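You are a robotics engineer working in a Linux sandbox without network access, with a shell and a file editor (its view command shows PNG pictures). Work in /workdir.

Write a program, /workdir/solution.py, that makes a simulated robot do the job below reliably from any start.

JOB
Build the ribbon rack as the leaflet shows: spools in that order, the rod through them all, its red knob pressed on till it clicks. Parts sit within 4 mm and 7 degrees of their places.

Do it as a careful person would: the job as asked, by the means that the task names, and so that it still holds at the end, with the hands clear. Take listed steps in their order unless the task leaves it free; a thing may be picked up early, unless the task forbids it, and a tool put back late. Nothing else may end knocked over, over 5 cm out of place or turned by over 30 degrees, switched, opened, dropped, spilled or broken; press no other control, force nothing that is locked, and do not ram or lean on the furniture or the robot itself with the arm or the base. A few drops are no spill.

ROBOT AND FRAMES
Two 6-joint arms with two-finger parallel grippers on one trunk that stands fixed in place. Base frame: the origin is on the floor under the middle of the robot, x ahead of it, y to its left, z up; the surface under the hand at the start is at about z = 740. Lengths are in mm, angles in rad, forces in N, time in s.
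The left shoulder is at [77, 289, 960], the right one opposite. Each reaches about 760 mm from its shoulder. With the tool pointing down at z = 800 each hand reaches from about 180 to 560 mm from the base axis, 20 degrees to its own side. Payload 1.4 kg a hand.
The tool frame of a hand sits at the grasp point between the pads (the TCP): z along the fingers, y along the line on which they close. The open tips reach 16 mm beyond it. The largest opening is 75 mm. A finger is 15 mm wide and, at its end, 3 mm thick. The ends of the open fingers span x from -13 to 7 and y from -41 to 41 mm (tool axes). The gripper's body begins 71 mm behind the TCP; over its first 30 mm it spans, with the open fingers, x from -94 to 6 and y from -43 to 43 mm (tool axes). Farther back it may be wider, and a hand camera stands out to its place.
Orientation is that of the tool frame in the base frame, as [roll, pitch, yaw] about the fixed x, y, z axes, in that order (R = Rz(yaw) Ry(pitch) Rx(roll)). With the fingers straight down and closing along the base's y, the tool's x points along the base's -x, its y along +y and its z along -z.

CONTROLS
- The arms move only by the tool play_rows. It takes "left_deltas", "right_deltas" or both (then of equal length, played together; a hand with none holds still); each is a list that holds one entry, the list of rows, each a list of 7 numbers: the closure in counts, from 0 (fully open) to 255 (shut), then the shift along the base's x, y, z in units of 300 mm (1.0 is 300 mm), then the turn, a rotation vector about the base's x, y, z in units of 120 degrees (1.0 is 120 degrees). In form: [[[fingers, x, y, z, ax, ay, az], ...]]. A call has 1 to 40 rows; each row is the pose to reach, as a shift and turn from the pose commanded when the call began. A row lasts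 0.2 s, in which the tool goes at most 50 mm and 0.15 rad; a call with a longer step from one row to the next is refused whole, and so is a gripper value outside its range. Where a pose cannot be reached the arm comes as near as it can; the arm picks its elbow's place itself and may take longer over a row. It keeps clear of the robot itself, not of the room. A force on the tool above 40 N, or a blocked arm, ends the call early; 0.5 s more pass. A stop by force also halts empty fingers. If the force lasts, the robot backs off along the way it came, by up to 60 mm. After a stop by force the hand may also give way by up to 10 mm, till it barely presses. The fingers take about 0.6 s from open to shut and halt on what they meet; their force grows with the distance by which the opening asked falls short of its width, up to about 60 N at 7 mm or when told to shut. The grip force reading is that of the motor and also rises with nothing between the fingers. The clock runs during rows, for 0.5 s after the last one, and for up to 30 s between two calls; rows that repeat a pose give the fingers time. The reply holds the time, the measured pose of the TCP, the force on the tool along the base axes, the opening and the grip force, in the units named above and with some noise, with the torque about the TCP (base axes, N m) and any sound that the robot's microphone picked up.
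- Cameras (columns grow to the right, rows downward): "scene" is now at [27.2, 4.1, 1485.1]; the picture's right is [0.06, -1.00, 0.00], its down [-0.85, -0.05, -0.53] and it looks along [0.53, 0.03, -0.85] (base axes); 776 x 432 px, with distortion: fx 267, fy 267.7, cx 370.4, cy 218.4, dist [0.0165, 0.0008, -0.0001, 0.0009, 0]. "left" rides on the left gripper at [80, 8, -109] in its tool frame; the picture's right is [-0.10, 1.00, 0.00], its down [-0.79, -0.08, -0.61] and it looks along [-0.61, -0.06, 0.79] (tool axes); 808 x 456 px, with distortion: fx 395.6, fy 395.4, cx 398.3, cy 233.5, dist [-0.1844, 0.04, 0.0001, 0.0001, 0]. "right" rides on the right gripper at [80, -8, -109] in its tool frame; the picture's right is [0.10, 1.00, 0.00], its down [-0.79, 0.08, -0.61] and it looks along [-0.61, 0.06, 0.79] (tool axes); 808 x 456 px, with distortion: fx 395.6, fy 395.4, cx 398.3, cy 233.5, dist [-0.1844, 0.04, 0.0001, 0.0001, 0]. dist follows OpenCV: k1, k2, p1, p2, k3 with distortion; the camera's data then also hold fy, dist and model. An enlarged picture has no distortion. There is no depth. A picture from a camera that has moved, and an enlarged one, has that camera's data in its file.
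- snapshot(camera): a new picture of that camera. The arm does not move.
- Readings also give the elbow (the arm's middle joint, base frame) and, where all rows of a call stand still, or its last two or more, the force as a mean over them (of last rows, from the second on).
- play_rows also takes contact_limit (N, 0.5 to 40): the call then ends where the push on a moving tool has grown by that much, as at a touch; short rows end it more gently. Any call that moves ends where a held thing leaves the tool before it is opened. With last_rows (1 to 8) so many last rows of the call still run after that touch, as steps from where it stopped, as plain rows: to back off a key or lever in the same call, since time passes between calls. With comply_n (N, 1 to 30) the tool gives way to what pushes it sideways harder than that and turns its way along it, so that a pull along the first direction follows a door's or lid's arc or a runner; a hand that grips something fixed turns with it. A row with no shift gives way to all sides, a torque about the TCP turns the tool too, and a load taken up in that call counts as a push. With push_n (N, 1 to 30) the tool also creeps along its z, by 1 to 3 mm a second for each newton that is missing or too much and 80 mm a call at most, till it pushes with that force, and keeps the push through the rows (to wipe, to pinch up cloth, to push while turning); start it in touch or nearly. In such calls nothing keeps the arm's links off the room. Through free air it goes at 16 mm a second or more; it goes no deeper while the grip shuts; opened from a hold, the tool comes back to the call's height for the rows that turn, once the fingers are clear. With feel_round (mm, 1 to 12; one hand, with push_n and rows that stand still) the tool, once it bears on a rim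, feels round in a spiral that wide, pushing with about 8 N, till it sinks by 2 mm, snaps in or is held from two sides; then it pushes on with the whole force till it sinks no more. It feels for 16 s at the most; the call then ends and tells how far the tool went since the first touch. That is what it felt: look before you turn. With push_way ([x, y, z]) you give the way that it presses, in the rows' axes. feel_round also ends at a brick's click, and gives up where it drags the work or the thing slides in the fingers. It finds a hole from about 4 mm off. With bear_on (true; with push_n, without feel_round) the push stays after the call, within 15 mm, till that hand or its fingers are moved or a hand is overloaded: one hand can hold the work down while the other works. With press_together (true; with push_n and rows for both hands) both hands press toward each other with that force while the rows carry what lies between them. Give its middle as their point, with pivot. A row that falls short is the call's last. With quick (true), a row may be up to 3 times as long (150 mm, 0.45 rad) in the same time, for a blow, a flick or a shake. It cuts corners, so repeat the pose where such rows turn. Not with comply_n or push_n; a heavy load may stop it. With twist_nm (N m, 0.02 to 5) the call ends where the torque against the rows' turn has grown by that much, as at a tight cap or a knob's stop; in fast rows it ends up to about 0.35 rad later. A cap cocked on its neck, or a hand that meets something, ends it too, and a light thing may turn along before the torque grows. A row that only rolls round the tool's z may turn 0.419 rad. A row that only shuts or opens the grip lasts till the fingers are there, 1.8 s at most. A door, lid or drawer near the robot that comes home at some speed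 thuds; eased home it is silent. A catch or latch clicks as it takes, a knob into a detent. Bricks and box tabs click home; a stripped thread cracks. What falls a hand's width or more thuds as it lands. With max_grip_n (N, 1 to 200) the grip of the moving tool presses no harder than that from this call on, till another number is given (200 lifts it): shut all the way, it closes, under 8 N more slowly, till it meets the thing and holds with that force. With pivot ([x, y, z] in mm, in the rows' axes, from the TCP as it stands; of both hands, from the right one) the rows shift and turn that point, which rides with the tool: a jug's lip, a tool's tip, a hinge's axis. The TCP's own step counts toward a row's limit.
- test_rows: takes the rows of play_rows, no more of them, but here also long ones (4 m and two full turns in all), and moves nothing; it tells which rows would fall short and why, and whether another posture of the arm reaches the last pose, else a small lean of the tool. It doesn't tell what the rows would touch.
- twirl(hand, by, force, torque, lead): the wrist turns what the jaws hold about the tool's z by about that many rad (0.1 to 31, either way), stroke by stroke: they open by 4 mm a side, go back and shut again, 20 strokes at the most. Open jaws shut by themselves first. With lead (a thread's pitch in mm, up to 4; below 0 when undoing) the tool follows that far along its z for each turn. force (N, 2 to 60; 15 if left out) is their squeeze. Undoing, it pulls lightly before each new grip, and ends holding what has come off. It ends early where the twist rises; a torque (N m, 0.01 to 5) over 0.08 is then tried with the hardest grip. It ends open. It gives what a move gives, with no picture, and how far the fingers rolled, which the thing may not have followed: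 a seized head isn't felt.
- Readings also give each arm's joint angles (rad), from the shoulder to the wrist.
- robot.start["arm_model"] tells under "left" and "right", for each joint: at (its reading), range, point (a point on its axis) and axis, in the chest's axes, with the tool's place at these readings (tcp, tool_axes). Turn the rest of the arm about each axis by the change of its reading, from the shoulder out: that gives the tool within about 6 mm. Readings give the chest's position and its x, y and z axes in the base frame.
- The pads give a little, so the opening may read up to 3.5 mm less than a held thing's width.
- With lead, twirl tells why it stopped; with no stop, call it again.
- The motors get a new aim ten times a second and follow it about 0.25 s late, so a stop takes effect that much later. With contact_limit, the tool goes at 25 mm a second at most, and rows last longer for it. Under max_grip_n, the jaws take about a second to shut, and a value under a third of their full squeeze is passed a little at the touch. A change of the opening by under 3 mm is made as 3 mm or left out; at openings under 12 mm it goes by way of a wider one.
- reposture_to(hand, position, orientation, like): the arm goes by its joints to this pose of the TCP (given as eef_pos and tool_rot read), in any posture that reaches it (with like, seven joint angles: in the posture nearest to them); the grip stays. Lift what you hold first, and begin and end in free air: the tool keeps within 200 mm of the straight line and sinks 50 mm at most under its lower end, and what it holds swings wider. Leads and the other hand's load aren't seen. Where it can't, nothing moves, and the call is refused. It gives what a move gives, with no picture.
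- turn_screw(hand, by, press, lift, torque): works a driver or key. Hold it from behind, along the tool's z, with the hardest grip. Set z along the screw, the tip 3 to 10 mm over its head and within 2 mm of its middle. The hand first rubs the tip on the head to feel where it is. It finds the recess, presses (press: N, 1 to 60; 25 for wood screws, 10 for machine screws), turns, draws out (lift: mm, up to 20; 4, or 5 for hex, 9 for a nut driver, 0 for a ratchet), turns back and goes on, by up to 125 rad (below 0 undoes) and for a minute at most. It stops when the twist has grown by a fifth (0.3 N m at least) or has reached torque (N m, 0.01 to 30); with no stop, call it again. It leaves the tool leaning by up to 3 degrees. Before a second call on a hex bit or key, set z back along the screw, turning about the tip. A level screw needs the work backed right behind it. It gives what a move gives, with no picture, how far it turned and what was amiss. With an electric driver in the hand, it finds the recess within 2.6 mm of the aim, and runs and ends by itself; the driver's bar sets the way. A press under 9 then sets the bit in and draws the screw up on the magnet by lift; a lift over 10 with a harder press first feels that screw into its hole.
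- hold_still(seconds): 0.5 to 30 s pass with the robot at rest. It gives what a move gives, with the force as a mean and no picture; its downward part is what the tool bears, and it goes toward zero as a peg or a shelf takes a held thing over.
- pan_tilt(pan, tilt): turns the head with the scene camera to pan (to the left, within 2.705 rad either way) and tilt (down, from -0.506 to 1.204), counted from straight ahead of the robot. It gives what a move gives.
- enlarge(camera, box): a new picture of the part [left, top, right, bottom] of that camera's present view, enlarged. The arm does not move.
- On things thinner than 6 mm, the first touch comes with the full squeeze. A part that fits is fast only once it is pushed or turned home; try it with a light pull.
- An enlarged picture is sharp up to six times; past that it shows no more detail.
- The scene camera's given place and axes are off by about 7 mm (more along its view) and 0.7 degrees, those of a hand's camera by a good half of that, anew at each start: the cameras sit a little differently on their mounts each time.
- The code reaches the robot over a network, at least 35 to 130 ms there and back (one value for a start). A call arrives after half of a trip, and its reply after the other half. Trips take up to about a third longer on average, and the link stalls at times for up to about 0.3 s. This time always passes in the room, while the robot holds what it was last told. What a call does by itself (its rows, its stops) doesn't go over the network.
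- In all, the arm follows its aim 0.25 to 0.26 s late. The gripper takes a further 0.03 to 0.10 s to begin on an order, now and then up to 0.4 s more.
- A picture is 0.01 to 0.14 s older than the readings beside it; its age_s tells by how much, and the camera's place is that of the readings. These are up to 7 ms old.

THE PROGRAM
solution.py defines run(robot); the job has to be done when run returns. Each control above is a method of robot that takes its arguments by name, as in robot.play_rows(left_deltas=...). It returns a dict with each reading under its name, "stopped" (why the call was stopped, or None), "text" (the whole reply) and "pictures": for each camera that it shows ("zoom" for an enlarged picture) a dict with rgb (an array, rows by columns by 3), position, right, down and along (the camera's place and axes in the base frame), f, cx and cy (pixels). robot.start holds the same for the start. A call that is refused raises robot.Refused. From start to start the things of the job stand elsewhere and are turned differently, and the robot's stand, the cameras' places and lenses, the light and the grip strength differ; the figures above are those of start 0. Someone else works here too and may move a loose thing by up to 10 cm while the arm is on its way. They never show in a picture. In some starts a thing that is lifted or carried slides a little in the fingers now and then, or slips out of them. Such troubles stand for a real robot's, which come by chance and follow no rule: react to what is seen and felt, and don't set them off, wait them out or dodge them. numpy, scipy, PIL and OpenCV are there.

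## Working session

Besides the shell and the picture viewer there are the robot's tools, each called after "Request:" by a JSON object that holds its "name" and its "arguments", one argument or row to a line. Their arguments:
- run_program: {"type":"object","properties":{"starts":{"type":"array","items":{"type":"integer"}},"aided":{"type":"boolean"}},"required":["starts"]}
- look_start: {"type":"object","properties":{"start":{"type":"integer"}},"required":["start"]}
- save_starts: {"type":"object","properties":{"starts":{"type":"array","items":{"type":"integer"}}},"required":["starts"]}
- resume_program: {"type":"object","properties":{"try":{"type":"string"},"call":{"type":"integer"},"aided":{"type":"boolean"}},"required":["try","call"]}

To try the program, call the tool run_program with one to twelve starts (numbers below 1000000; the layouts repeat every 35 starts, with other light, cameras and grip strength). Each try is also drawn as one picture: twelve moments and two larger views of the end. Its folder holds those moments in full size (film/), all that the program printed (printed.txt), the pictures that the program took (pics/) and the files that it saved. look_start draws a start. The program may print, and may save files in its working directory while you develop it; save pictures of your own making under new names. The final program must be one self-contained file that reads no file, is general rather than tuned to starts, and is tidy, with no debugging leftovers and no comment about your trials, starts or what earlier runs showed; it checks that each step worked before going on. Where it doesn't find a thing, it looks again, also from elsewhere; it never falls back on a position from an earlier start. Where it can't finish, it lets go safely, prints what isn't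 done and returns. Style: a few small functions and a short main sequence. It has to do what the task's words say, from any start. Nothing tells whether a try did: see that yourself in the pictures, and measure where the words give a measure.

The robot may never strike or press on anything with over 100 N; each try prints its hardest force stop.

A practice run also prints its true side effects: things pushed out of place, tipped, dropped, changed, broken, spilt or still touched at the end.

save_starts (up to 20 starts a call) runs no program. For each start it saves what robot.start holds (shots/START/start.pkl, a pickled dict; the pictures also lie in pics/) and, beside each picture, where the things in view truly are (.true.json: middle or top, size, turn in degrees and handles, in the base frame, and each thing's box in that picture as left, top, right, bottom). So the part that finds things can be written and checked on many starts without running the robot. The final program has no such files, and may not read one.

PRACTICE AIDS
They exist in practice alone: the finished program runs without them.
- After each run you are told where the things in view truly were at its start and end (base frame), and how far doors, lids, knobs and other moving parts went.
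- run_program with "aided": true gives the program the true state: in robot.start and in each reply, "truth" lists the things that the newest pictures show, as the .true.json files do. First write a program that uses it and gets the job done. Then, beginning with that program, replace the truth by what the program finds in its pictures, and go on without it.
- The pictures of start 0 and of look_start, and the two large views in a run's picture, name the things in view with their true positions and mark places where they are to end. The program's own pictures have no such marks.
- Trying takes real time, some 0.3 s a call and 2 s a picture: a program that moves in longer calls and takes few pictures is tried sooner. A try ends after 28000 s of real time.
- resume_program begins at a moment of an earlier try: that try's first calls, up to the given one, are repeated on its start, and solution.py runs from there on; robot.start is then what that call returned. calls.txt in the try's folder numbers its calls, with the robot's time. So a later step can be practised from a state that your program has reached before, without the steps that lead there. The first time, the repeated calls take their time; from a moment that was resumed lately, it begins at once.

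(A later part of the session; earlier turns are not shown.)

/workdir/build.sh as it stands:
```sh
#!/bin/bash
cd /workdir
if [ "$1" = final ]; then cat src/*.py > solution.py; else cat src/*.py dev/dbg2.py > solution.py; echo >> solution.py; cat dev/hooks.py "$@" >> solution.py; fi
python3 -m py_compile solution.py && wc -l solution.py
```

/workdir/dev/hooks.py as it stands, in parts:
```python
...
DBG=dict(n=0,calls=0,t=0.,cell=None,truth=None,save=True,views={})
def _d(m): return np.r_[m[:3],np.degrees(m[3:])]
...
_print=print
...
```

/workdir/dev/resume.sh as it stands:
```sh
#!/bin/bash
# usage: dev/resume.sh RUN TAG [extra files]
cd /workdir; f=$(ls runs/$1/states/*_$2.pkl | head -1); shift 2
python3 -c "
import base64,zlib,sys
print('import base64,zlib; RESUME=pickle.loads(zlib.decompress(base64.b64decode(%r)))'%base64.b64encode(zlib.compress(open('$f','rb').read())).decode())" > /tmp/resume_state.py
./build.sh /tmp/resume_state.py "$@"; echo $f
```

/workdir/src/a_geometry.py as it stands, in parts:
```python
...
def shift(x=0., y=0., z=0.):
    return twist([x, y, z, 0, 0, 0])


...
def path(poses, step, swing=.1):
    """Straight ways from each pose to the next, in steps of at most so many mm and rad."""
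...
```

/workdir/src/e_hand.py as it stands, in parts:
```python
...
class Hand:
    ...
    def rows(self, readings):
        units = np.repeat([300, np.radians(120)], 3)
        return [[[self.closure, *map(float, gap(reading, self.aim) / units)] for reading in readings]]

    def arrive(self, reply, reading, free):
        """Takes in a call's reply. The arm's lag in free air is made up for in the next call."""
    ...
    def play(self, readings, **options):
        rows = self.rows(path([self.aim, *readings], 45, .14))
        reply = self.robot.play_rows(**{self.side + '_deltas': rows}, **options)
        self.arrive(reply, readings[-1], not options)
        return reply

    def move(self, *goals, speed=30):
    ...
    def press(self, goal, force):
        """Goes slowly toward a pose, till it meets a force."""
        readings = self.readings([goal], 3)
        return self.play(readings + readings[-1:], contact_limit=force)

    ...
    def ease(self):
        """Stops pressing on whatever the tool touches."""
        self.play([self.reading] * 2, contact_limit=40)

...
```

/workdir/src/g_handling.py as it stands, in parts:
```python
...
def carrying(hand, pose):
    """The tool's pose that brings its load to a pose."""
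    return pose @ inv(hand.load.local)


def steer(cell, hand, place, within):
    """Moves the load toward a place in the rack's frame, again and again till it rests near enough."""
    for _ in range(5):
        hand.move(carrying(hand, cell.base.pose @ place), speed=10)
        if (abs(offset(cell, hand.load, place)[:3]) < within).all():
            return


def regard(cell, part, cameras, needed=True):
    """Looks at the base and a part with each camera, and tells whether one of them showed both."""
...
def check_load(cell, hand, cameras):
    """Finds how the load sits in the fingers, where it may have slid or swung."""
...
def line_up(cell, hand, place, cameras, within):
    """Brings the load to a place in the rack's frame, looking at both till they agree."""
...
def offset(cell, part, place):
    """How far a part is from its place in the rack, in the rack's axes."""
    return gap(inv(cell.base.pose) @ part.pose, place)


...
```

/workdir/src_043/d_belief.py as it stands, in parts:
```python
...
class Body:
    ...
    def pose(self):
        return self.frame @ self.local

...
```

```bash
cd /workdir && grep -n -E "offset|call|look" runs/047_start44/log.txt | sed -n 1,120p | cut -c1-150
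```

```text
4:[120 132s]  look 1 right end ok 0.80 0.22 [-1.1 -1.4  5.1  0.8  0.  -0.5] chi 4
5:[122 134s]  look 2 right end ok 0.67 0.67 [-1.2  0.7 -1.5  0.2  0.5  0.1] chi 2
6:[124 136s]  look 3 right end ok 0.71 0.71 [ 0.9  0.5 -1.1  0.1  0.7  0. ] chi 3
7:[126 137s]  look 4 right end ok 0.67 0.67 [ 0.8 -1.6 -0.1 -0.1  0.3 -0.2] chi 9
8:[128 139s]  look 5 right end ok 0.73 -0.70 [-0.   0.6 -0.1  0.   0.2  0.1] chi 1
10:[134 151s]  look 6 left end ok 0.81 0.19 [-3.8  2.  -4.2 -2.   1.6  0.6] chi 2
11:[135 151s]  look 7 right end ok 0.66 0.66 [ 0.8  0.9  0.   1.2  0.3 -0.3] chi 4
12:[136 151s]  look 8 left base ok 0.85 0.48 [-0.3  0.3 -0.5  0.3 -0.2 -0.5] chi 2
13:[137 151s]  look 9 left end ok 0.84 0.84 [-0.1  0.2  0.1 -0.2 -0.1  0.1] chi 1
14:[138 151s]  look 10 right base ok 0.71 0.29 [ 0.3 -2.2  1.3 -0.8 -0.3  0.4] chi 19
15:[139 151s]  look 11 right end ok 0.70 0.70 [-0.  -0.   0.   0.3  0.1 -0.1] chi 3
16:[140 154s]   = offset ('end', array([ 0. , -0.3,  0.9, -0.3, -0.2,  0. ]))
17:[141 155s]   = offset ('end', array([ 0.4, -0.6, -2.1, -0.1, -0.1, -0.2]))
18:[142 156s]   = offset ('end', array([-0.1,  0.1, -0.7,  0.1,  0. , -0.2]))
19:[143 156s]  look 12 left base ok 0.85 0.85 [ 0.1  0.3  0.1  0.   0.  -0. ] chi 3
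20:[144 156s]  look 13 left end ok 0.82 -0.01 [ 0.7 -0.3 -0.4 -0.3 -0.1  0.1] chi 2
21:[145 156s]  look 14 right base ok 0.79 0.42 [ 0.3 -0.1  0.1 -0.1 -0.2  0.1] chi 1
22:[146 156s]  look 15 right end ok 0.69 0.69 [-0.   0.   0.   0.2  0.1 -0. ] chi 2
23:[146 156s]   = offset ('end', array([ 0.4,  0.5, -0.9,  0.1,  0. , -0.2]))
24:[146 156s]   = offset ('end', array([ 0.4,  0.1, 14.1,  0.1,  0. , -0.2]))
25:[147 160s]    call {'contact_limit': 20} F [[-3.7, -1.8, 10.5]]
26:[147 160s]   = offset ('end', array([ 0.3,  0.1,  7.5,  0.4, -0.3, -0.1]))
27:[149 161s]  look 16 left end ok 0.85 0.03 [-0.   0.  -0.2 -0.6 -0.2  0.3] chi 1
28:[150 161s]  look 17 right end ok 0.63 0.63 [ 0.   0.1 -0.1  0.7  0.4 -0.3] chi 4
29:[152 164s]   = offset ('end', array([ 0.3,  0.2,  3.7,  0. ,  0.3, -0. ]))
30:[153 165s]   = offset ('end', array([ 0.1, -0. ,  0.6, -0.1,  0.2,  0. ]))
31:[154 166s]   = offset ('end', array([-0.8, -0. , -0.6, -0.2,  0.1, -0.2]))
32:[155 167s]   = offset ('end', array([ 0.1, -1. , -2.4, -0. , -0.2,  0.2]))
33:[156 168s]   = offset ('end', array([ 0.2,  0.7, -0.7, -0. ,  0.1,  0.2]))
34:[157 169s]   = offset ('end', array([-0.1, -0.4,  0.5,  0. ,  0.2,  0.4]))
35:[158 169s]  look 18 left base ok 0.83 0.83 [ 0.3  0.4  0.1 -0.   0.  -0. ] chi 12
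36:[159 169s]  look 19 left end ok 0.84 0.48 [ 0.5 -0.  -0.1 -0.2 -0.2  0.1] chi 1
37:[160 169s]  look 20 right base ok 0.78 0.40 [ 0.7 -0.2  0.3 -0.3 -0.3  0.2] chi 3
38:[161 169s]  look 21 right end ok 0.65 0.65 [-0.   0.  -0.   0.2  0.1 -0. ] chi 1
39:[161 169s]   = offset ('end', array([ 0.2, -0.1,  0.4,  0. ,  0.3,  0.3]))
40:[161 169s]   = offset ('end', array([ 0.2, -0.5, 15.4,  0. ,  0.3,  0.3]))
41:[162 172s]    call {'contact_limit': 20} F [[-0.7, 0.5, 0.4]]
42:[162 172s]   = offset ('end', array([-0.4, -0.2,  2.5,  0.1,  0.2, -0.2]))
43:[164 174s]  look 22 left end ok 0.86 0.46 [ 0.5 -0.   0.2 -0.6 -0.4  0.2] chi 1
44:[165 174s]  look 23 right end ok 0.67 0.67 [-0.2  0.1 -0.3  0.7  0.4 -0.1] chi 4
45:[167 177s]   = offset ('end', array([-0.9, -0.1,  2.5,  0.3, -0. , -0. ]))
46:[168 178s]   = offset ('end', array([-0.2,  1.1,  0.8,  0.1, -0.1, -0.2]))
47:[169 179s]   = offset ('end', array([ 0.5, -1. , -2.3, -0.2, -0.3, -0.1]))
48:[170 180s]   = offset ('end', array([ 0.6, -0.6, -1.8, -0. , -0.3, -0.2]))
49:[171 181s]   = offset ('end', array([-0.1,  0.4, -0.1, -0. ,  0.1,  0.2]))
50:[172 181s]  look 24 left base ok 0.82 0.82 [ 0.3  0.4  0.  -0.   0.   0. ] chi 13
51:[173 181s]  look 25 left end ok 0.83 0.31 [-0.8  0.8  0.  -0.2 -0.   0.3] chi 1
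52:[174 181s]  look 26 right base ok 0.79 0.42 [ 0.5 -0.5  0.1 -0.3 -0.2  0.1] chi 2
53:[175 181s]  look 27 right end ok 0.66 0.66 [-0.  -0.  -0.   0.2  0.1 -0.1] chi 1
54:[175 181s]   = offset ('end', array([-1.2, -0.2,  0.1, -0.1,  0.3,  0.3]))
55:[176 183s]   = offset ('end', array([ 0.4, -0. , -0.2, -0.1,  0.3,  0.3]))
56:[177 184s]   = offset ('end', array([-0.5, -0.4,  0.6,  0.1,  0. , -0.1]))
57:[178 185s]   = offset ('end', array([ 0.3,  0.7,  1.2,  0.1,  0. , -0.2]))
58:[179 186s]   = offset ('end', array([-0.6,  1.2,  2.2,  0.2,  0.1, -0.2]))
59:[180 187s]   = offset ('end', array([ 0.7, -0.6, -0.6, -0.1, -0.1,  0.2]))
60:[181 187s]  look 28 left base ok 0.83 0.83 [ 0.2  0.4  0.  -0.1  0.   0. ] chi 11
61:[182 187s]  look 29 left end ok 0.82 0.44 [ 0.8 -0.4 -0.1 -0.3 -0.2  0.1] chi 2
62:[183 187s]  look 30 right base ok 0.79 0.42 [ 0.2 -0.2  0.1 -0.2 -0.1  0.1] chi 1
63:[184 187s]  look 31 right end ok 0.70 0.70 [-0.  -0.  -0.   0.2  0.1 -0.1] chi 1
64:[184 187s]   = offset ('end', array([ 1.3, -0.2, -0.5, -0.1, -0.2,  0.1]))
65:[185 189s]   = offset ('end', array([-0.1,  0.5,  0.7,  0.1, -0. ,  0.2]))
66:[186 189s]  look 32 left base ok 0.83 0.83 [ 0.2  0.4  0.  -0.   0.   0. ] chi 9
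67:[187 189s]  look 33 left end ok 0.80 0.79 [ 0.5 -0.6  0.1 -0.2 -0.1 -0. ] chi 2
68:[188 189s]  look 34 right base ok 0.78 0.59 [ 0.1  0.   0.2 -0.1 -0.1  0.1] chi 1
69:[189 189s]  look 35 right end ok 0.65 0.65 [-0.  -0.  -0.   0.1  0.  -0.1] chi 0
70:[189 189s]   = offset ('end', array([ 0.6,  0.7,  0.8,  0.1, -0.1,  0.1]))
71:[190 192s]   = offset ('end', array([ 0. ,  0.1,  0.3,  0.1, -0.2,  0.2]))
72:[191 192s]  look 36 left base ok 0.84 0.84 [ 0.1  0.3 -0.  -0.   0.   0. ] chi 7
73:[192 192s]  look 37 left end ok 0.81 0.81 [ 0.5 -0.2  0.3 -0.1 -0.1  0. ] chi 2
74:[193 192s]  look 38 right base ok 0.77 0.77 [ 0.   0.   0.2 -0.1 -0.1  0. ] chi 2
75:[194 192s]  look 39 right end ok 0.69 0.69 [-0.  -0.  -0.   0.1  0.  -0.1] chi 1
76:[194 192s]   = offset ('end', array([ 0.5,  0.5,  0.6,  0.1, -0.1,  0.1]))
77:[194 192s]   = offset ('end', array([ 0.5,  0.1, 15.6,  0.1, -0.1,  0.1]))
78:[195 195s]    call {'contact_limit': 20} F [[0.4, -1.7, 1.1]]
79:[195 195s]   = offset ('end', array([ 0.4,  0.2,  2.1,  0.1,  0.1, -0. ]))
80:[197 196s]  look 40 left end ok 0.85 0.03 [-0.6  0.6 -1.  -0.5 -0.1  0.4] chi 2
81:[198 196s]  look 41 right end ok 0.65 0.65 [ 0.4  0.2  0.2  0.5  0.2 -0.2] chi 2
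82:[200 200s]   = offset ('end', array([-0.3,  0.3,  1.8, -0.1,  0. ,  0.2]))
83:[201 201s]   = offset ('end', array([ 0.3, -1.2, -2.6, -0.3,  0.2, -0.3]))
84:[202 202s]   = offset ('end', array([-1.3,  0.2,  0.4,  0.1,  0.1, -0.2]))
85:[203 203s]   = offset ('end', array([-0.3,  0.4,  0.2,  0.1, -0. , -0.3]))
86:[204 203s]  look 42 left base ok 0.81 0.81 [-0.1  0.2 -0.1 -0.1  0.   0.1] chi 8
87:[205 203s]  look 43 left end ok 0.83 0.02 [-0.9  0.7  0.3 -0.2 -0.1  0.2] chi 1
88:[206 203s]  look 44 right base ok 0.77 0.41 [-0.1 -0.8  0.2 -0.2 -0.1  0.3] chi 5
89:[207 203s]  look 45 right end ok 0.64 0.64 [ 0.1 -0.   0.1  0.2  0.1 -0.1] chi 2
90:[207 203s]   = offset ('end', array([-1.5, -0.2,  0.9,  0.1,  0.2, -0.3]))
91:[208 205s]   = offset ('end', array([-0.4, -0.1,  0.8, -0. ,  0. ,  0.1]))
92:[209 205s]  look 46 left base ok 0.81 0.81 [-0.1  0.2 -0.1 -0.1  0.   0.1] chi 8
93:[210 205s]  look 47 left end ok 0.82 0.06 [-0.4 -0.  -0.4 -0.2 -0.   0.1] chi 1
94:[211 205s]  look 48 right base ok 0.79 0.53 [ 0.1 -0.5 -0.2 -0.1 -0.   0. ] chi 2
95:[212 205s]  look 49 right end ok 0.67 0.67 [ 0.   0.   0.   0.2  0.1 -0.1] chi 1
96:[212 205s]   = offset ('end', array([-0.8, -0.6,  0.7, -0.1,  0.1,  0.1]))
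97:[213 208s]   = offset ('end', array([ 0.2, -0.1,  0.4, -0.1,  0.1,  0.1]))
98:[214 208s]  look 50 left base ok 0.82 0.82 [-0.1  0.2 -0.1 -0.1  0.   0.1] chi 7
99:[215 208s]  look 51 left end ok 0.82 -0.03 [ 0.  -0.  -0.2 -0.1 -0.1  0.1] chi 1
100:[216 208s]  look 52 right base ok 0.78 0.71 [ 0.1 -0.3 -0.2 -0.1 -0.   0.1] chi 1
101:[217 208s]  look 53 right end ok 0.64 0.64 [ 0.  -0.   0.   0.1  0.  -0.1] chi 1
102:[217 208s]   = offset ('end', array([-0. , -0.1,  0.4, -0. ,  0.1,  0.1]))
103:[217 208s]   = offset ('end', array([-0. , -0.5, 15.4, -0. ,  0.1,  0.1]))
104:[218 211s]    call {'contact_limit': 20} F [[-3.6, -1.8, 11.9]]
105:[218 211s]   = offset ('end', array([ 0.7, -0.2,  7.3,  0.2, -0.2,  0.1]))
106:[220 212s]  look 54 left end ok 0.84 0.84 [-0.4  0.2 -0.1 -0.6 -0.4  0.3] chi 1
107:[221 212s]  look 55 right end ok 0.64 0.64 [ 0.2  0.1  0.2  0.6  0.3 -0.3] chi 3
108:[223 215s]   = offset ('end', array([-0.4, -0.2,  2.8, -0.1,  0.3,  0.3]))
109:[224 216s]   = offset ('end', array([-0.5, -0.1,  0.6, -0.2,  0.2, -0.1]))
110:[225 217s]   = offset ('end', array([-0.2, -1.2, -2.6, -0.2, -0.1, -0.1]))
111:[226 218s]   = offset ('end', array([-0. ,  0.8, -0.7,  0.1,  0. , -0.1]))
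112:[227 219s]   = offset ('end', array([-0.3,  0.5, -0.1,  0.1,  0. , -0.1]))
113:[228 219s]  look 56 left base ok 0.82 0.82 [-0.1  0.3 -0.1 -0.1  0.   0.1] chi 9
114:[229 219s]  look 57 left end ok 0.84 0.45 [ 0.4  0.2  0.2 -0.2 -0.1  0.1] chi 1
115:[230 219s]  look 58 right base ok 0.78 0.41 [ 0.2 -0.2 -0.1 -0.2 -0.1  0.2] chi 3
116:[231 219s]  look 59 right end ok 0.65 0.65 [ 0.  -0.   0.1  0.2  0.1 -0.1] chi 2
117:[231 219s]   = offset ('end', array([-0.4,  0.9,  0.3,  0.1,  0.2, -0.2]))
118:[232 222s]   = offset ('end', array([-0.4,  0.9,  0.4,  0.1,  0.2, -0.2]))
119:[233 223s]   = offset ('end', array([ 0.9, -0.9, -0.3, -0. , -0. , -0.3]))
120:[234 224s]   = offset ('end', array([ 0.3, -0.5,  0.1,  0.1, -0.1,  0.3]))
121:[235 224s]  look 60 left base ok 0.82 0.82 [-0.1  0.3 -0.1 -0.1  0.   0.1] chi 9
122:[236 224s]  look 61 left end ok 0.82 0.44 [ 0.4 -0.7 -0.4 -0.3 -0.1  0. ] chi 1
123:[237 224s]  look 62 right base ok 0.80 0.41 [-0.  -0.1 -0.  -0.2 -0.1  0.1] chi 2
124:[238 224s]  look 63 right end ok 0.68 0.68 [ 0.  -0.   0.   0.2  0.1 -0.1] chi 1
```

```bash
cd /workdir && cat > /tmp/x.py <<'EOF'
_ph=press_home
def press_home(cell, hand, place, cams):
    out=[]
    for k in range(16):
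        aside=(0,-.4)
        line_up(cell, hand, shift(*aside, 15) @ place, cams, (.5, .8, 1.5)); o0=offset(cell,hand.load,place)[:3]
        hand.press(carrying(hand, cell.base.pose @ shift(*aside) @ place), 20)
        o1=offset(cell,hand.load,place)[:3]
        _print(o0,o1,hand.force)
        if o1[2]>6:
            t0=DBG['t']
            r=hand.play([hand.aim]*2, push_n=12, feel_round=3, push_way=[0,0,-1])
            _print('    feel',round(DBG['t']-t0,1),_d(offset(cell,hand.load,place)),hand.force,str(r['stopped'])[:110] if k<99 else '')
            if not r['stopped']: _print(r['text'][-500:])
            hand.ease()
            regard(cell,hand.load,cams); _print('    seen',_d(offset(cell,hand.load,place)),cell.base.pose[:3,3])
        hand.move(carrying(hand, cell.base.pose @ shift(z=16) @ place), speed=6)
        check_load(cell, hand, cams)
        hand.move(carrying(hand, cell.base.pose @ shift(-3,0,40) @ place))
        steer(cell, hand, shift(-3, 0, 16) @ place, 2)
    _ph(cell,hand,place,cams)
def fit_spool(*a): raise SystemExit
_run2=run
def run(robot):
    try: _run2(robot)
    except SystemExit: pass
EOF
dev/resume.sh 045_start44 fit_end-1 /tmp/x.py
```

```text
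1591 solution.py
runs/045_start44/states/115_fit_end-1.pkl
```

Request:
{"name": "resume_program", "arguments": {
  "try": "045_start44",
  "call": 115
}}

```text
start 44: the program ran to its end; ended at 821 s after 695 calls; force stops 0; side effects: none; picture: runs/048_start44/film.png
truly, at the start (base frame, mm): ribbon rack base middle [437.0, 91.0, 759.0], turned -8.0 degrees; red ribbon spool middle [485.0, 273.0, 773.0], turned -4.0 degrees; yellow ribbon spool middle [362.0, 382.0, 773.0], turned -4.0 degrees; teal ribbon spool middle [492.0, 373.0, 773.0], turned -4.0 degrees; purple ribbon spool middle [355.0, 282.0, 773.0], turned -4.0 degrees; white rack end middle [505.0, -115.0, 781.0], turned -83.0 degrees; white rack end middle [512.0, -174.0, 781.0], turned -83.0 degrees; wooden ribbon rod middle [373.0, -187.0, 760.0], turned -80.0 degrees; red end knob middle [470.0, -240.0, 754.0], turned -83.0 degrees; ribbon spool tray middle [423.0, 327.0, 749.0], turned -94.0 degrees; ribbon rod tray middle [442.0, -178.0, 748.0], turned -83.0 degrees
truly, at the end (base frame, mm): ribbon rack base middle [396.0, 76.0, 759.0], turned -68.0 degrees; red ribbon spool middle [485.0, 273.0, 773.0], turned -4.0 degrees; yellow ribbon spool middle [362.0, 382.0, 773.0], turned -4.0 degrees; teal ribbon spool middle [492.0, 373.0, 773.0], turned -4.0 degrees; purple ribbon spool middle [355.0, 282.0, 773.0], turned -4.0 degrees; white rack end middle [418.0, 21.0, 781.0], turned -68.0 degrees; white rack end middle [500.0, -176.0, 781.0], turned -84.0 degrees; wooden ribbon rod middle [373.0, -187.0, 760.0], turned -77.0 degrees; red end knob middle [470.0, -240.0, 754.0], turned -83.0 degrees; ribbon spool tray middle [423.0, 327.0, 749.0],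 turned -94.0 degrees; ribbon rod tray middle [442.0, -178.0, 748.0], turned -83.0 degrees
 now t
    seen [-1.   0.7  0.5  1.5 -0.7  0.2] [406.9  73.6 742. ]
[ 0.4 -0.1 15.1] [-0.4  3.7  9.6] [-3.5 -3.1 12.3]
    feel 16.8 [-3.5  4.4  9.1  4.4 -1.5 -1.7] [-0.5 -1.4 10.5] None
1.4, 10.5]
right_mean force: [-1.56, -2.52, 9.27]
right_moment: [-0.2, -0.04, 0.02]
right_gripper_width: 7.4
right_grip_force: 57.7
right_joint angles: [1.054, 0.756, 0.0, 1.552, 0.11, 2.082, 0.607]
right_elbow: [158.9, -124.9, 1152.1]
right joints allow a turn about the tool's z of: [1.396, -2.793]
the right tool went since the first touch: [0.8, 0.6, -0.9]
chest position: [-0.1, 0.0, 960.1]
chest axes: [[1.0, 0.0, 0.0002], [0.0, 1.0, 0.0001], [-0.0002, -0.0001, 1.0]]
head pan, tilt: [0.0, 1.0]
    seen [-1.9  4.3 11.4  6.2 -3.  -2.5] [406.7  73.2 742. ]
[501] Trouble: the end and the base are not both to be seen.
[-0.2 -0.  13.8] [ 0.3 -0.1  1.5] [-0.6 -1.6  1.1]
[ 0.1  0.1 15.7] [ 0.1 -0.2  1.1] [-0.4  0.2 -0.2]
[-0.1 -0.7 14.8] [-0.   0.2  7.7] [-3.8 -3.4 10.9]
    feel 4.3 [-0.8  0.7 -0.6  2.1 -0.7 -0. ] [-2.1 -1.5  2.8] stopped in row 2 (right hand): it sank and bears again, or is held from two sides; the commanded pose is now t
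    seen [-0.9  0.5  0.1  2.  -0.6  0.1] [400.1  72.8 742.1]
[ 0.  -0.2 15.2] [ 0.8 -0.1  8.1] [-6.2 -4.  11.5]
    feel 4.3 [-0.4  0.9  0.1  3.2 -0.2  0.3] [-2.5 -2.   2.6] stopped in row 2 (right hand): it sank and bears again, or is held from two sides; the commanded pose is now t
    seen [-0.4  0.1  0.1  3.  -0.2  0.4] [400.   72.7 742.1]
[604] Trouble: the end and the base are not both to be seen.
[-0.5 -0.4 14.4] [-0.  -0.3  1.9] [0.  0.7 0.7]
[-0.4 -0.  16.2] [0.1 0.6 1. ] [-0.9 -1.9  0.5]
[-0.4 -0.7 14.1] [0.2 1.  7.6] [-5.  -3.9 12. ]
    feel 5.4 [-0.3  1.9 -0.7  1.8 -0.2 -0.1] [-1.4 -1.7  1.5] stopped in row 2 (right hand): it sank and bears again, or is held from two sides; the commanded pose is now t
    seen [-0.7  1.1  0.   1.7 -0.2  0.1] [395.9  70.3 742.1]
[ 0.9 -0.6 14.9] [ 0.5 -0.4  0.8] [-0.1 -1.9  1.5]
[-0.2  0.1 15.9] [0.1 0.5 8. ] [-7.3 -5.7 12.4]
    feel 8.3 [-1.7 -0.1 -1.2  3.3 -1.2  0.1] [-0.9 -1.3  2.1] stopped in row 2 (right hand): it sank and bears again, or is held from two sides; the commanded pose is now t
[720] Trouble: the end and the base are not both to be seen.
[-0.2 -1.  14.8] [ 0.2 -0.2  2.8] [-0.1 -0.2  0.8]
[ 0.5 -0.1 15.2] [0.4 0.2 2.3] [ 0.  -0.2  1.2]
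[801] Trouble: the end and the base are not both to be seen.
[801] Not done: second end, spool 1, spool 2, spool 3, spool 4, rod, knob, last look.
```

```bash
cd /workdir && cut -c1-140 runs/048_start44/printed.txt | head -70; grep -n -B12 "PRINT" runs/048_start44/log.txt | cut -c1-160 | head -120
```

```text
[ 1.2 -0.5 14.8] [1.4 0.6 7.9] [-6.1 -4.4  9.3]
    feel 3.4 [ 1.   1.5 -0.7  0.4 -0.6  0.1] [-0.6  2.   4.2] stopped in row 2 (right hand): it sank and bears again, or is held from two si
    seen [-0.6  0.9  0.1  0.3 -0.6  0.3] [418.3  73.1 742.1]
[ 0.3  0.2 16. ] [1.  0.6 6.1] [-4.8 -0.8  9.6]
    feel 2.8 [ 0.2  1.5 -2.   0.3 -0.5  0.1] [0.9 1.1 3.8] stopped in row 2 (right hand): it sank and bears again, or is held from two sides
    seen [-0.9  0.7 -1.9  0.2 -0.5  0.4] [418.   73.1 742.1]
[ 0.5  0.6 16. ] [1.4 0.4 6.5] [-3.5 -1.6  7.4]
    feel 3.0 [ 1.3  1.6 -1.8  0.4 -0.8 -0.1] [-3.1 -1.2  3.3] stopped in row 2 (right hand): it sank and bears again, or is held from two si
    seen [-1.   0.5 -1.7  0.3 -0.8  0.4] [417.9  73.1 742.1]
[ 0.4 -0.3 15.2] [ 0.5 -0.2  6.6] [-5.5 -0.6 12. ]
    feel 2.3 [-0.3  0.4 -2.1  0.7  0.2  0.5] [-3.  -1.2  3.5] stopped in row 2 (right hand): it sank and bears again, or is held from two si
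    seen [-0.3  0.3 -1.4  0.6  0.2  0.7] [417.8  73.2 742.1]
[ 0.5 -0.8 15.2] [ 1.3 -0.2  0.8] [0.6 1.2 1.3]
[-0.5 -1.1 15.3] [-0.2 -0.1  6.9] [-3.4 -1.4 10.1]
    feel 12.7 [-0.8 -0.1 -2.2  0.7 -0.7  0.1] [-1.6 -0.6  3. ] stopped in row 2 (right hand): it sank and bears again, or is held from two s
    seen [-1.1 -0.2 -1.3  0.5 -0.7  0.3] [417.7  73.  742.1]
[ 0.7 -0.1 16.2] [1.6 1.  7.3] [-2.4 -1.7  9.4]
    feel 5.4 [ 1.4  1.6 -1.5  0.3  0.2  0.7] [-0.8 -0.2  2.2] stopped in row 2 (right hand): it sank and bears again, or is held from two si
    seen [-0.5  0.1 -1.8  0.1  0.2  1.1] [417.7  72.8 742.1]
[ 0.3 -0.  15.6] [1.6 1.3 6.6] [-2.8 -1.7 10.3]
    feel 4.6 [ 1.2  2.1 -2.5  0.7 -1.1 -0.4] [0.1 1.3 2.6] stopped in row 2 (right hand): it sank and bears again, or is held from two sides
    seen [-1.   0.4 -1.9  0.6 -1.1  0.1] [417.8  72.7 742.1]
[ 0.5  0.1 14.8] [0.8 0.5 7. ] [-4.3 -2.6  7.6]
    feel 6.7 [ 0.7  1.4 -2.1  1.5  0.9  0.4] [-1.9 -0.8  3.5] stopped in row 2 (right hand): it sank and bears again, or is held from two si
    seen [ 0.4  0.8 -1.6  1.3  1.   0.7] [417.8  72.5 742.1]
[-0.3 -0.3 15.6] [-0.9  2.4  9. ] [-2.9 -2.2  9.1]
    feel 16.8 [-4.9  1.9  7.2  4.7 -1.7 -0.7] [-1.3 -1.9 11.6] None
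, 11.6]
right_mean force: [-1.63, -2.32, 9.17]
right_moment: [-0.24, -0.09, -0.05]
right_gripper_width: 7.4
right_grip_force: 57.8
right_joint angles: [1.051, 0.77, 0.0, 1.567, 0.045, 2.107, 0.583]
right_elbow: [161.0, -123.0, 1150.0]
right joints allow a turn about the tool's z of: [1.396, -1.222]
the right tool went since the first touch: [-0.1, 1.1, -1.3]
chest position: [-0.1, 0.0, 960.1]
chest axes: [[1.0, 0.0, 0.0002], [0.0, 1.0, 0.0001], [-0.0002, -0.0001, 1.0]]
head pan, tilt: [0.0, 1.0]
    seen [-2.9  1.8  9.3  7.5 -3.9 -2. ] [417.5  71.8 742.1]
[437] Trouble: the right arm did not get through.
[-0.2 -0.2 13.9] [0.6 0.4 8.2] [-3.8 -2.3  9.4]
    feel 2.5 [ 0.3  1.3 -0.   1.6 -0.8 -0.1] [-1.1  0.   3.3] stopped in row 2 (right hand): it sank and bears again, or is held from two si
    seen [-1.   0.7  0.5  1.5 -0.7  0.2] [406.9  73.6 742. ]
[ 0.4 -0.1 15.1] [-0.4  3.7  9.6] [-3.5 -3.1 12.3]
    feel 16.8 [-3.5  4.4  9.1  4.4 -1.5 -1.7] [-0.5 -1.4 10.5] None
1.4, 10.5]
right_mean force: [-1.56, -2.52, 9.27]
right_moment: [-0.2, -0.04, 0.02]
right_gripper_width: 7.4
right_grip_force: 57.7
right_joint angles: [1.054, 0.756, 0.0, 1.552, 0.11, 2.082, 0.607]
right_elbow: [158.9, -124.9, 1152.1]
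right joints allow a turn about the tool's z of: [1.396, -2.793]
the right tool went since the first touch: [0.8, 0.6, -0.9]
chest position: [-0.1, 0.0, 960.1]
chest axes: [[1.0, 0.0, 0.0002], [0.0, 1.0, 0.0001], [-0.0002, -0.0001, 1.0]]
head pan, tilt: [0.0, 1.0]
    seen [-1.9  4.3 11.4  6.2 -3.  -2.5] [406.7  73.2 742. ]
[501] Trouble: the end and the base are not both to be seen.
[-0.2 -0.  13.8] [ 0.3 -0.1  1.5] [-0.6 -1.6  1.1]
[ 0.1  0.1 15.7] [ 0.1 -0.2  1.1] [-0.4  0.2 -0.2]
[-0.1 -0.7 14.8] [-0.   0.2  7.7] [-3.8 -3.4 10.9]
    feel 4.3 [-0.8  0.7 -0.6  2.1 -0.7 -0. ] [-2.1 -1.5  2.8] stopped in row 2 (right hand): it sank and bears again, or is held from two si
    seen [-0.9  0.5  0.1  2.  -0.6  0.1] [400.1  72.8 742.1]
[ 0.  -0.2 15.2] [ 0.8 -0.1  8.1] [-6.2 -4.  11.5]
    feel 4.3 [-0.4  0.9  0.1  3.2 -0.2  0.3] [-2.5 -2.   2.6] stopped in row 2 (right hand): it sank and bears again, or is held from two si
    seen [-0.4  0.1  0.1  3.  -0.2  0.4] [400.   72.7 742.1]
[604] Trouble: the end and the base are not both to be seen.
[-0.5 -0.4 14.4] [-0.  -0.3  1.9] [0.  0.7 0.7]
364-[428 419s]   = offset ('end', array([-4.9,  1.9,  7.2,  4.7, -1.7, -0.7]))
365-[429 420s]    call {'contact_limit': 40} F [[2.7, -1.3, 3.7]]
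366-[430 420s]  look 182 left base FAIL 0.17 0.17 [-0.5  0.6 -0.4 -0.2 -0.1  0. ] chi 50
367-[431 420s]  look 183 left end ok 0.80 0.79 [ 3.7 -2.5  2.  -0.  -0.4 -0.7] chi 12
368-[432 420s]  look 184 right base ok 0.75 0.47 [-1.9  1.3  0.7  0.1 -0.1 -0.2] chi 35
369-[433 420s]  look 185 right end ok 0.60 0.60 [ 0.1 -0.2  0.  -0.1 -0.   0.1] chi 3
370-[433 420s]   = offset ('end', array([-2.9,  1.8,  9.3,  7.5, -3.9, -2. ]))
371-[434 423s]    SHORT right [ 7.4 -3.3  4.6  0.7  2.8  0.6] right joints allow a turn about the tool's z of: [1.396, -1.047]
372-[435 423s]  look 186 left end ok 0.90 0.32 [-1.5  0.5 -0.9 -0.   0.1 -0.4] chi 2
373-[436 423s]  look 187 right end ok 0.64 0.64 [ 2.   0.5  1.9  0.2 -0.2  0.4] chi 9
374-[436 423s]    SLID end [-2.8 -0.2  0.1 -0.3 -0.3 -0.2]
375-[437 425s]    SHORT right [12.6 -2.4  8.3  0.3 -1.4 -1.1] right joints allow a turn about the tool's z of: [1.396, -1.222]
376:[437 425s] PRINT Trouble: the right arm did not get through.
--
442-[490 497s]    SHORT right [ 5.8 -2.3  3.   0.3  1.9  0.4] right joints allow a turn about the tool's z of: [1.396, -2.793]
443-[491 497s]  look 219 left end ok 0.84 0.24 [-1.2  0.  -0.9 -0.2  0.6  0.3] chi 1
444-[492 497s]  look 220 right end ok 0.65 0.65 [ 1.4  0.4  1.3  0.1 -0.2 -0.2] chi 4
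445-[493 499s]    SHORT right [ 8.2 -1.   5.1  0.1 -0.6 -0.2] right joints allow a turn about the tool's z of: [1.396, -2.793]
446-[494 500s]   = offset ('end', array([-1.8, -3.1,  0.6, -0.5,  0.5, -0. ]))
447-[495 501s]   = offset ('end', array([-1. , -1.5, -0.6, -0.2,  0.3, -0.2]))
448-[496 502s]   = offset ('end', array([ 0.3, -0.5, -1.6, -0.1, -0.1,  0.2]))
449-[497 503s]   = offset ('end', array([-0.3,  0.1, -0.2, -0. , -0.1,  0.2]))
450-[498 503s]  look 221 left base FAIL 0.24 0.24 [-0.4  0.5 -0.4 -0.1 -0.   0.1] chi 37
451-[499 503s]  look 222 left end ok 0.81 0.15 [-3.   2.3 -0.7 -0.1  0.1  0.6] chi 6
452-[500 503s]  look 223 right base FAIL 0.56 0.56 [-3.5 -0.1 -1.1 -0.3  0.1  0.6] chi 157
453-[501 503s]  look 224 right end ok 0.65 0.65 [ 0.1  0.1  0.   0.2  0.  -0.1] chi 1
454:[501 503s] PRINT Trouble: the end and the base are not both to be seen.
--
561-[593 593s]  look 275 right end ok 0.67 0.67 [-0.   0.  -0.   0.1  0.1 -0.1] chi 1
562-[593 593s]   = offset ('end', array([-0.4,  0.1,  0.1,  3. , -0.2,  0.4]))
563-[595 596s]  look 276 left end ok 0.87 0.25 [-0.4 -0.6 -0.9 -1.4  2.7  0. ] chi 2
564-[595 596s]    SLID end [ 0.6 -0.1  0.   0.2  3.  -0.2]
565-[596 596s]  look 277 right end ok 0.68 0.68 [ 0.3  0.2  0.1  0.3  0.2 -0.3] chi 1
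566-[598 599s]   = offset ('end', array([-0.1, -0.1,  1.9, -0.1,  0.3, -0.2]))
567-[599 600s]   = offset ('end', array([ 0.9,  0.3, -1.1,  0.1, -0.2,  0.1]))
568-[600 601s]   = offset ('end', array([-0.3, -0.1, -0.8,  0.1, -0.1,  0.3]))
569-[601 601s]  look 278 left base FAIL 0.36 0.36 [-0.3 -0.3  0.2  0.1  0.1  0.1] chi 22
570-[602 601s]  look 279 left end ok 0.85 0.05 [ 0.9 -0.4  0.6 -0.4 -0.4  0.1] chi 2
571-[603 601s]  look 280 right base FAIL 0.65 0.65 [-3.2 -2.6  0.8 -0.4 -0.1  0.4] chi 90
572-[604 601s]  look 281 right end ok 0.71 0.71 [ 0.2  0.1  0.   0.2  0.1 -0.1] chi 1
573:[604 601s] PRINT Trouble: the end and the base are not both to be seen.
--
698-[713 705s]   = offset ('end', array([-0.2,  0.5,  0.9,  0.1,  0.2, -0.4]))
699-[713 705s]   = offset ('end', array([-0.2,  0.1, 15.9,  0.1,  0.2, -0.4]))
700-[714 709s]    call {'contact_limit': 20} F [[-7.3, -5.7, 12.4]]
701-[714 709s]   = offset ('end', array([ 0.1,  0.5,  8. ,  0.6, -0.6,  0. ]))
702-[715 717s]    STOP play_rows stopped in row 2 (right hand): it sank and bears again, or is held from two sides; the commanded pose is now the measured one
703-[715 717s]    call {'push_n': 12, 'feel_round': 3, 'push_way': [0, 0, -1]} F [[-0.9, -1.3, 2.1]]
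704-[715 717s]   = offset ('end', array([-1.7, -0.1, -1.2,  3.3, -1.2,  0.1]))
705-[716 718s]    call {'contact_limit': 40} F [[-1.1, -1.7, 1.9]]
706-[717 718s]  look 339 left base FAIL 0.07 0.07 [-0.7  1.  -0.5 -0.4 -0.1  0. ] chi 116
707-[718 718s]  look 340 left end ok 0.55 0.55 [-1.5 -0.4 -0.1 -0.1  0.1  0.1] chi 3
708-[719 718s]  look 341 right base FAIL 0.65 0.65 [-1.9 -0.7 -0.6 -0.2 -0.2  0.1] chi 91
709-[720 718s]  look 342 right end ok 0.60 0.60 [ 0.1 -0.2  0.1 -0.1 -0.1  0.1] chi 4
710:[720 718s] PRINT Trouble: the end and the base are not both to be seen.
--
789-[790 787s]   = offset ('end', array([-3. ,  1.5,  4.4,  0.5,  1.1,  0.1]))
790-[791 788s]   = offset ('end', array([-1. ,  1.8,  2.5,  0.4,  0.2,  0.1]))
791-[792 789s]   = offset ('end', array([-1.7,  0.8,  1.2,  0.2,  0.2, -0.1]))
792-[793 790s]   = offset ('end', array([-2.5,  1.6, -0.4,  0.2,  0.7,  0. ]))
793-[794 791s]   = offset ('end', array([-1.9,  0.7,  0.1,  0. ,  0.5, -0.1]))
794-[795 792s]   = offset ('end', array([-1.6,  0.6,  0.1,  0.2,  0.6,  0.1]))
795-[796 793s]   = offset ('end', array([-1.3,  0.4,  0.1,  0.2,  0.6, -0. ]))
796-[797 794s]   = offset ('end', array([-1.3,  0.2,  0.1,  0.2,  0.3,  0.1]))
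797-[798 794s]  look 384 left base FAIL 0.03 0.01 [-1.  -0.3 -0.3 -0.1 -0.1  0.3] chi 93
798-[799 794s]  look 385 left end ok 0.87 0.33 [-0.6  1.9  0.7  0.2 -0.2  0.2] chi 1
799-[800 794s]  look 386 right base FAIL 0.44 0.44 [-2.6  4.5 -0.3 -0.3 -0.3  0.1] chi 189
800-[801 794s]  look 387 right end ok 0.67 0.67 [ 0.1  0.2 -0.2  0.3  0.1 -0.1] chi 4
801:[801 794s] PRINT Trouble: the end and the base are not both to be seen.
802:[801 794s] PRINT Not done: second end, spool 1, spool 2, spool 3, spool 4, rod, knob, last look.
```

```bash
cd /workdir && cat > /tmp/x.py <<'EOF'
_ph=press_home
def press_home(cell, hand, place, cams):
    line_up(cell, hand, shift(0,0, 16) @ place, cams, (.5, .8, 1.5))
    B=cell.base.pose[:3,:3]
    def raw(*ds):
        a=hand.aim
        poses=path([a]+[shift(*B@d)@a for d in np.array(ds,float)],3)
        r=cell.robot.play_rows(right_deltas=hand.rows(poses+poses[-1:]))
        hand.arrive(r,poses[-1],False)
    raw((0,0,8))
    for k in range(6):
        raw((-4,0,10),(0,0,8),(0,0,0))
        o=_d(offset(cell,hand.load,place)); rd=hand.reading[:3,3].copy(); regard(cell,hand.load,cams)
        _print('rep',rd,o,_d(offset(cell,hand.load,place)))
        if k>2:
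            for j in range(4):
                raw((0,0,-2)); _print('     down',hand.reading[:3,3],_d(offset(cell,hand.load,place)))
            raw((0,0,8))
    raise SystemExit
_run2=run
def run(robot):
    try: _run2(robot)
    except SystemExit: pass
EOF
dev/resume.sh 045_start44 fit_end-1 /tmp/x.py
```

```text
1588 solution.py
runs/045_start44/states/115_fit_end-1.pkl
```

Request:
{"name": "resume_program", "arguments": {
  "try": "045_start44",
  "call": 115
}}

```text
start 44: the program ran to its end; ended at 200 s after 75 calls; force stops 0; side effects: rr end b is still touched; picture: runs/049_start44/film.png
truly, at the start (base frame, mm): ribbon rack base middle [437.0, 91.0, 759.0], turned -8.0 degrees; red ribbon spool middle [485.0, 273.0, 773.0], turned -4.0 degrees; yellow ribbon spool middle [362.0, 382.0, 773.0], turned -4.0 degrees; teal ribbon spool middle [492.0, 373.0, 773.0], turned -4.0 degrees; purple ribbon spool middle [355.0, 282.0, 773.0], turned -4.0 degrees; white rack end middle [505.0, -115.0, 781.0], turned -83.0 degrees; white rack end middle [512.0, -174.0, 781.0], turned -83.0 degrees; wooden ribbon rod middle [373.0, -187.0, 760.0], turned -80.0 degrees; red end knob middle [470.0, -240.0, 754.0], turned -83.0 degrees; ribbon spool tray middle [423.0, 327.0, 749.0], turned -94.0 degrees; ribbon rod tray middle [442.0, -178.0, 748.0], turned -83.0 degrees
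truly, at the end (base frame, mm): ribbon rack base middle [426.0, 74.0, 759.0], turned -70.0 degrees; red ribbon spool middle [485.0, 273.0, 773.0], turned -4.0 degrees; yellow ribbon spool middle [362.0, 382.0, 773.0], turned -4.0 degrees; teal ribbon spool middle [492.0, 373.0, 773.0], turned -4.0 degrees; purple ribbon spool middle [355.0, 282.0, 773.0], turned -4.0 degrees; white rack end middle [447.0, 19.0, 781.0], turned -70.0 degrees; white rack end middle [408.0, 130.0, 803.0], turned -70.0 degrees; wooden ribbon rod middle [373.0, -187.0, 760.0], turned -76.0 degrees; red end knob middle [470.0, -240.0, 754.0], turned -83.0 degrees; ribbon spool tray middle [423.0, 327.0, 749.0], turned -94.0 degrees; iron type holder middle [640.0, 290.0, 750.0], turned -90.0 degrees; ribbon rod tray middle [442.0, -178.0, 748.0], turned -83.0 degrees; roller handle middle [640.0, -211.0, 765.0], turned -90.0 degrees
rep [395.5 141.  846.8] [ 0.4  0.9 24.8 -0.1  0.1 -0.1] [ 0.6  1.1 25.6 -0.   0.1 -0.2]
rep [395.8 141.  847.7] [ 0.6  1.4 26.5  0.1  0.2 -0.3] [ 0.5  1.3 26.4  0.1  0.2 -0.3]
rep [395.6 141.1 846.7] [ 0.3  1.1 25.4 -0.   0.2  0. ] [ 0.5  1.2 24.7 -0.1  0.1  0. ]
rep [396.  141.5 847.3] [ 0.3  1.8 25.3  0.1  0.1  0. ] [ 0.4  2.  25.9  0.1  0.2  0. ]
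     down [395.8 141.1 845.3] [ 0.8  1.6 23.9 -0.   0.1  0.1]
     down [396.3 140.9 843.5] [ 1.2  2.  22.1 -0.   0.1 -0. ]
     down [396.6 140.9 841.3] [ 1.2  2.3 19.9  0.1  0.2 -0. ]
     down [396.4 140.3 839. ] [ 1.8  1.9 17.6  0.1  0.1 -0. ]
rep [396.  140.8 847.2] [ 1.1  1.7 25.8 -0.   0.1 -0. ] [ 0.8  1.4 25.5 -0.1  0.2  0.1]
     down [396.3 140.7 845.3] [ 1.   1.7 23.5 -0.1  0.2  0. ]
     down [395.7 141.  844.1] [ 0.5  1.2 22.4 -0.1  0.1  0.1]
     down [395.8 141.2 841.8] [ 0.4  1.3 20.  -0.1  0.1  0.1]
     down [395.8 140.7 839.2] [ 0.8  1.1 17.4 -0.1  0.1  0.1]
rep [395.8 141.3 847.6] [ 0.2  1.5 25.8  0.   0.2  0.2] [ 0.3  1.7 26.1  0.   0.2  0.1]
     down [396.1 141.6 845.2] [ 0.1  2.1 23.7 -0.   0.2  0. ]
     down [395.9 140.7 843. ] [ 0.9  1.5 21.5 -0.   0.2  0. ]
     down [395.7 141.3 841.9] [ 0.3  1.6 20.4 -0.   0.2  0. ]
     down [396.1 141.3 839.5] [ 0.4  1.9 18.   0.   0.2  0. ]
```

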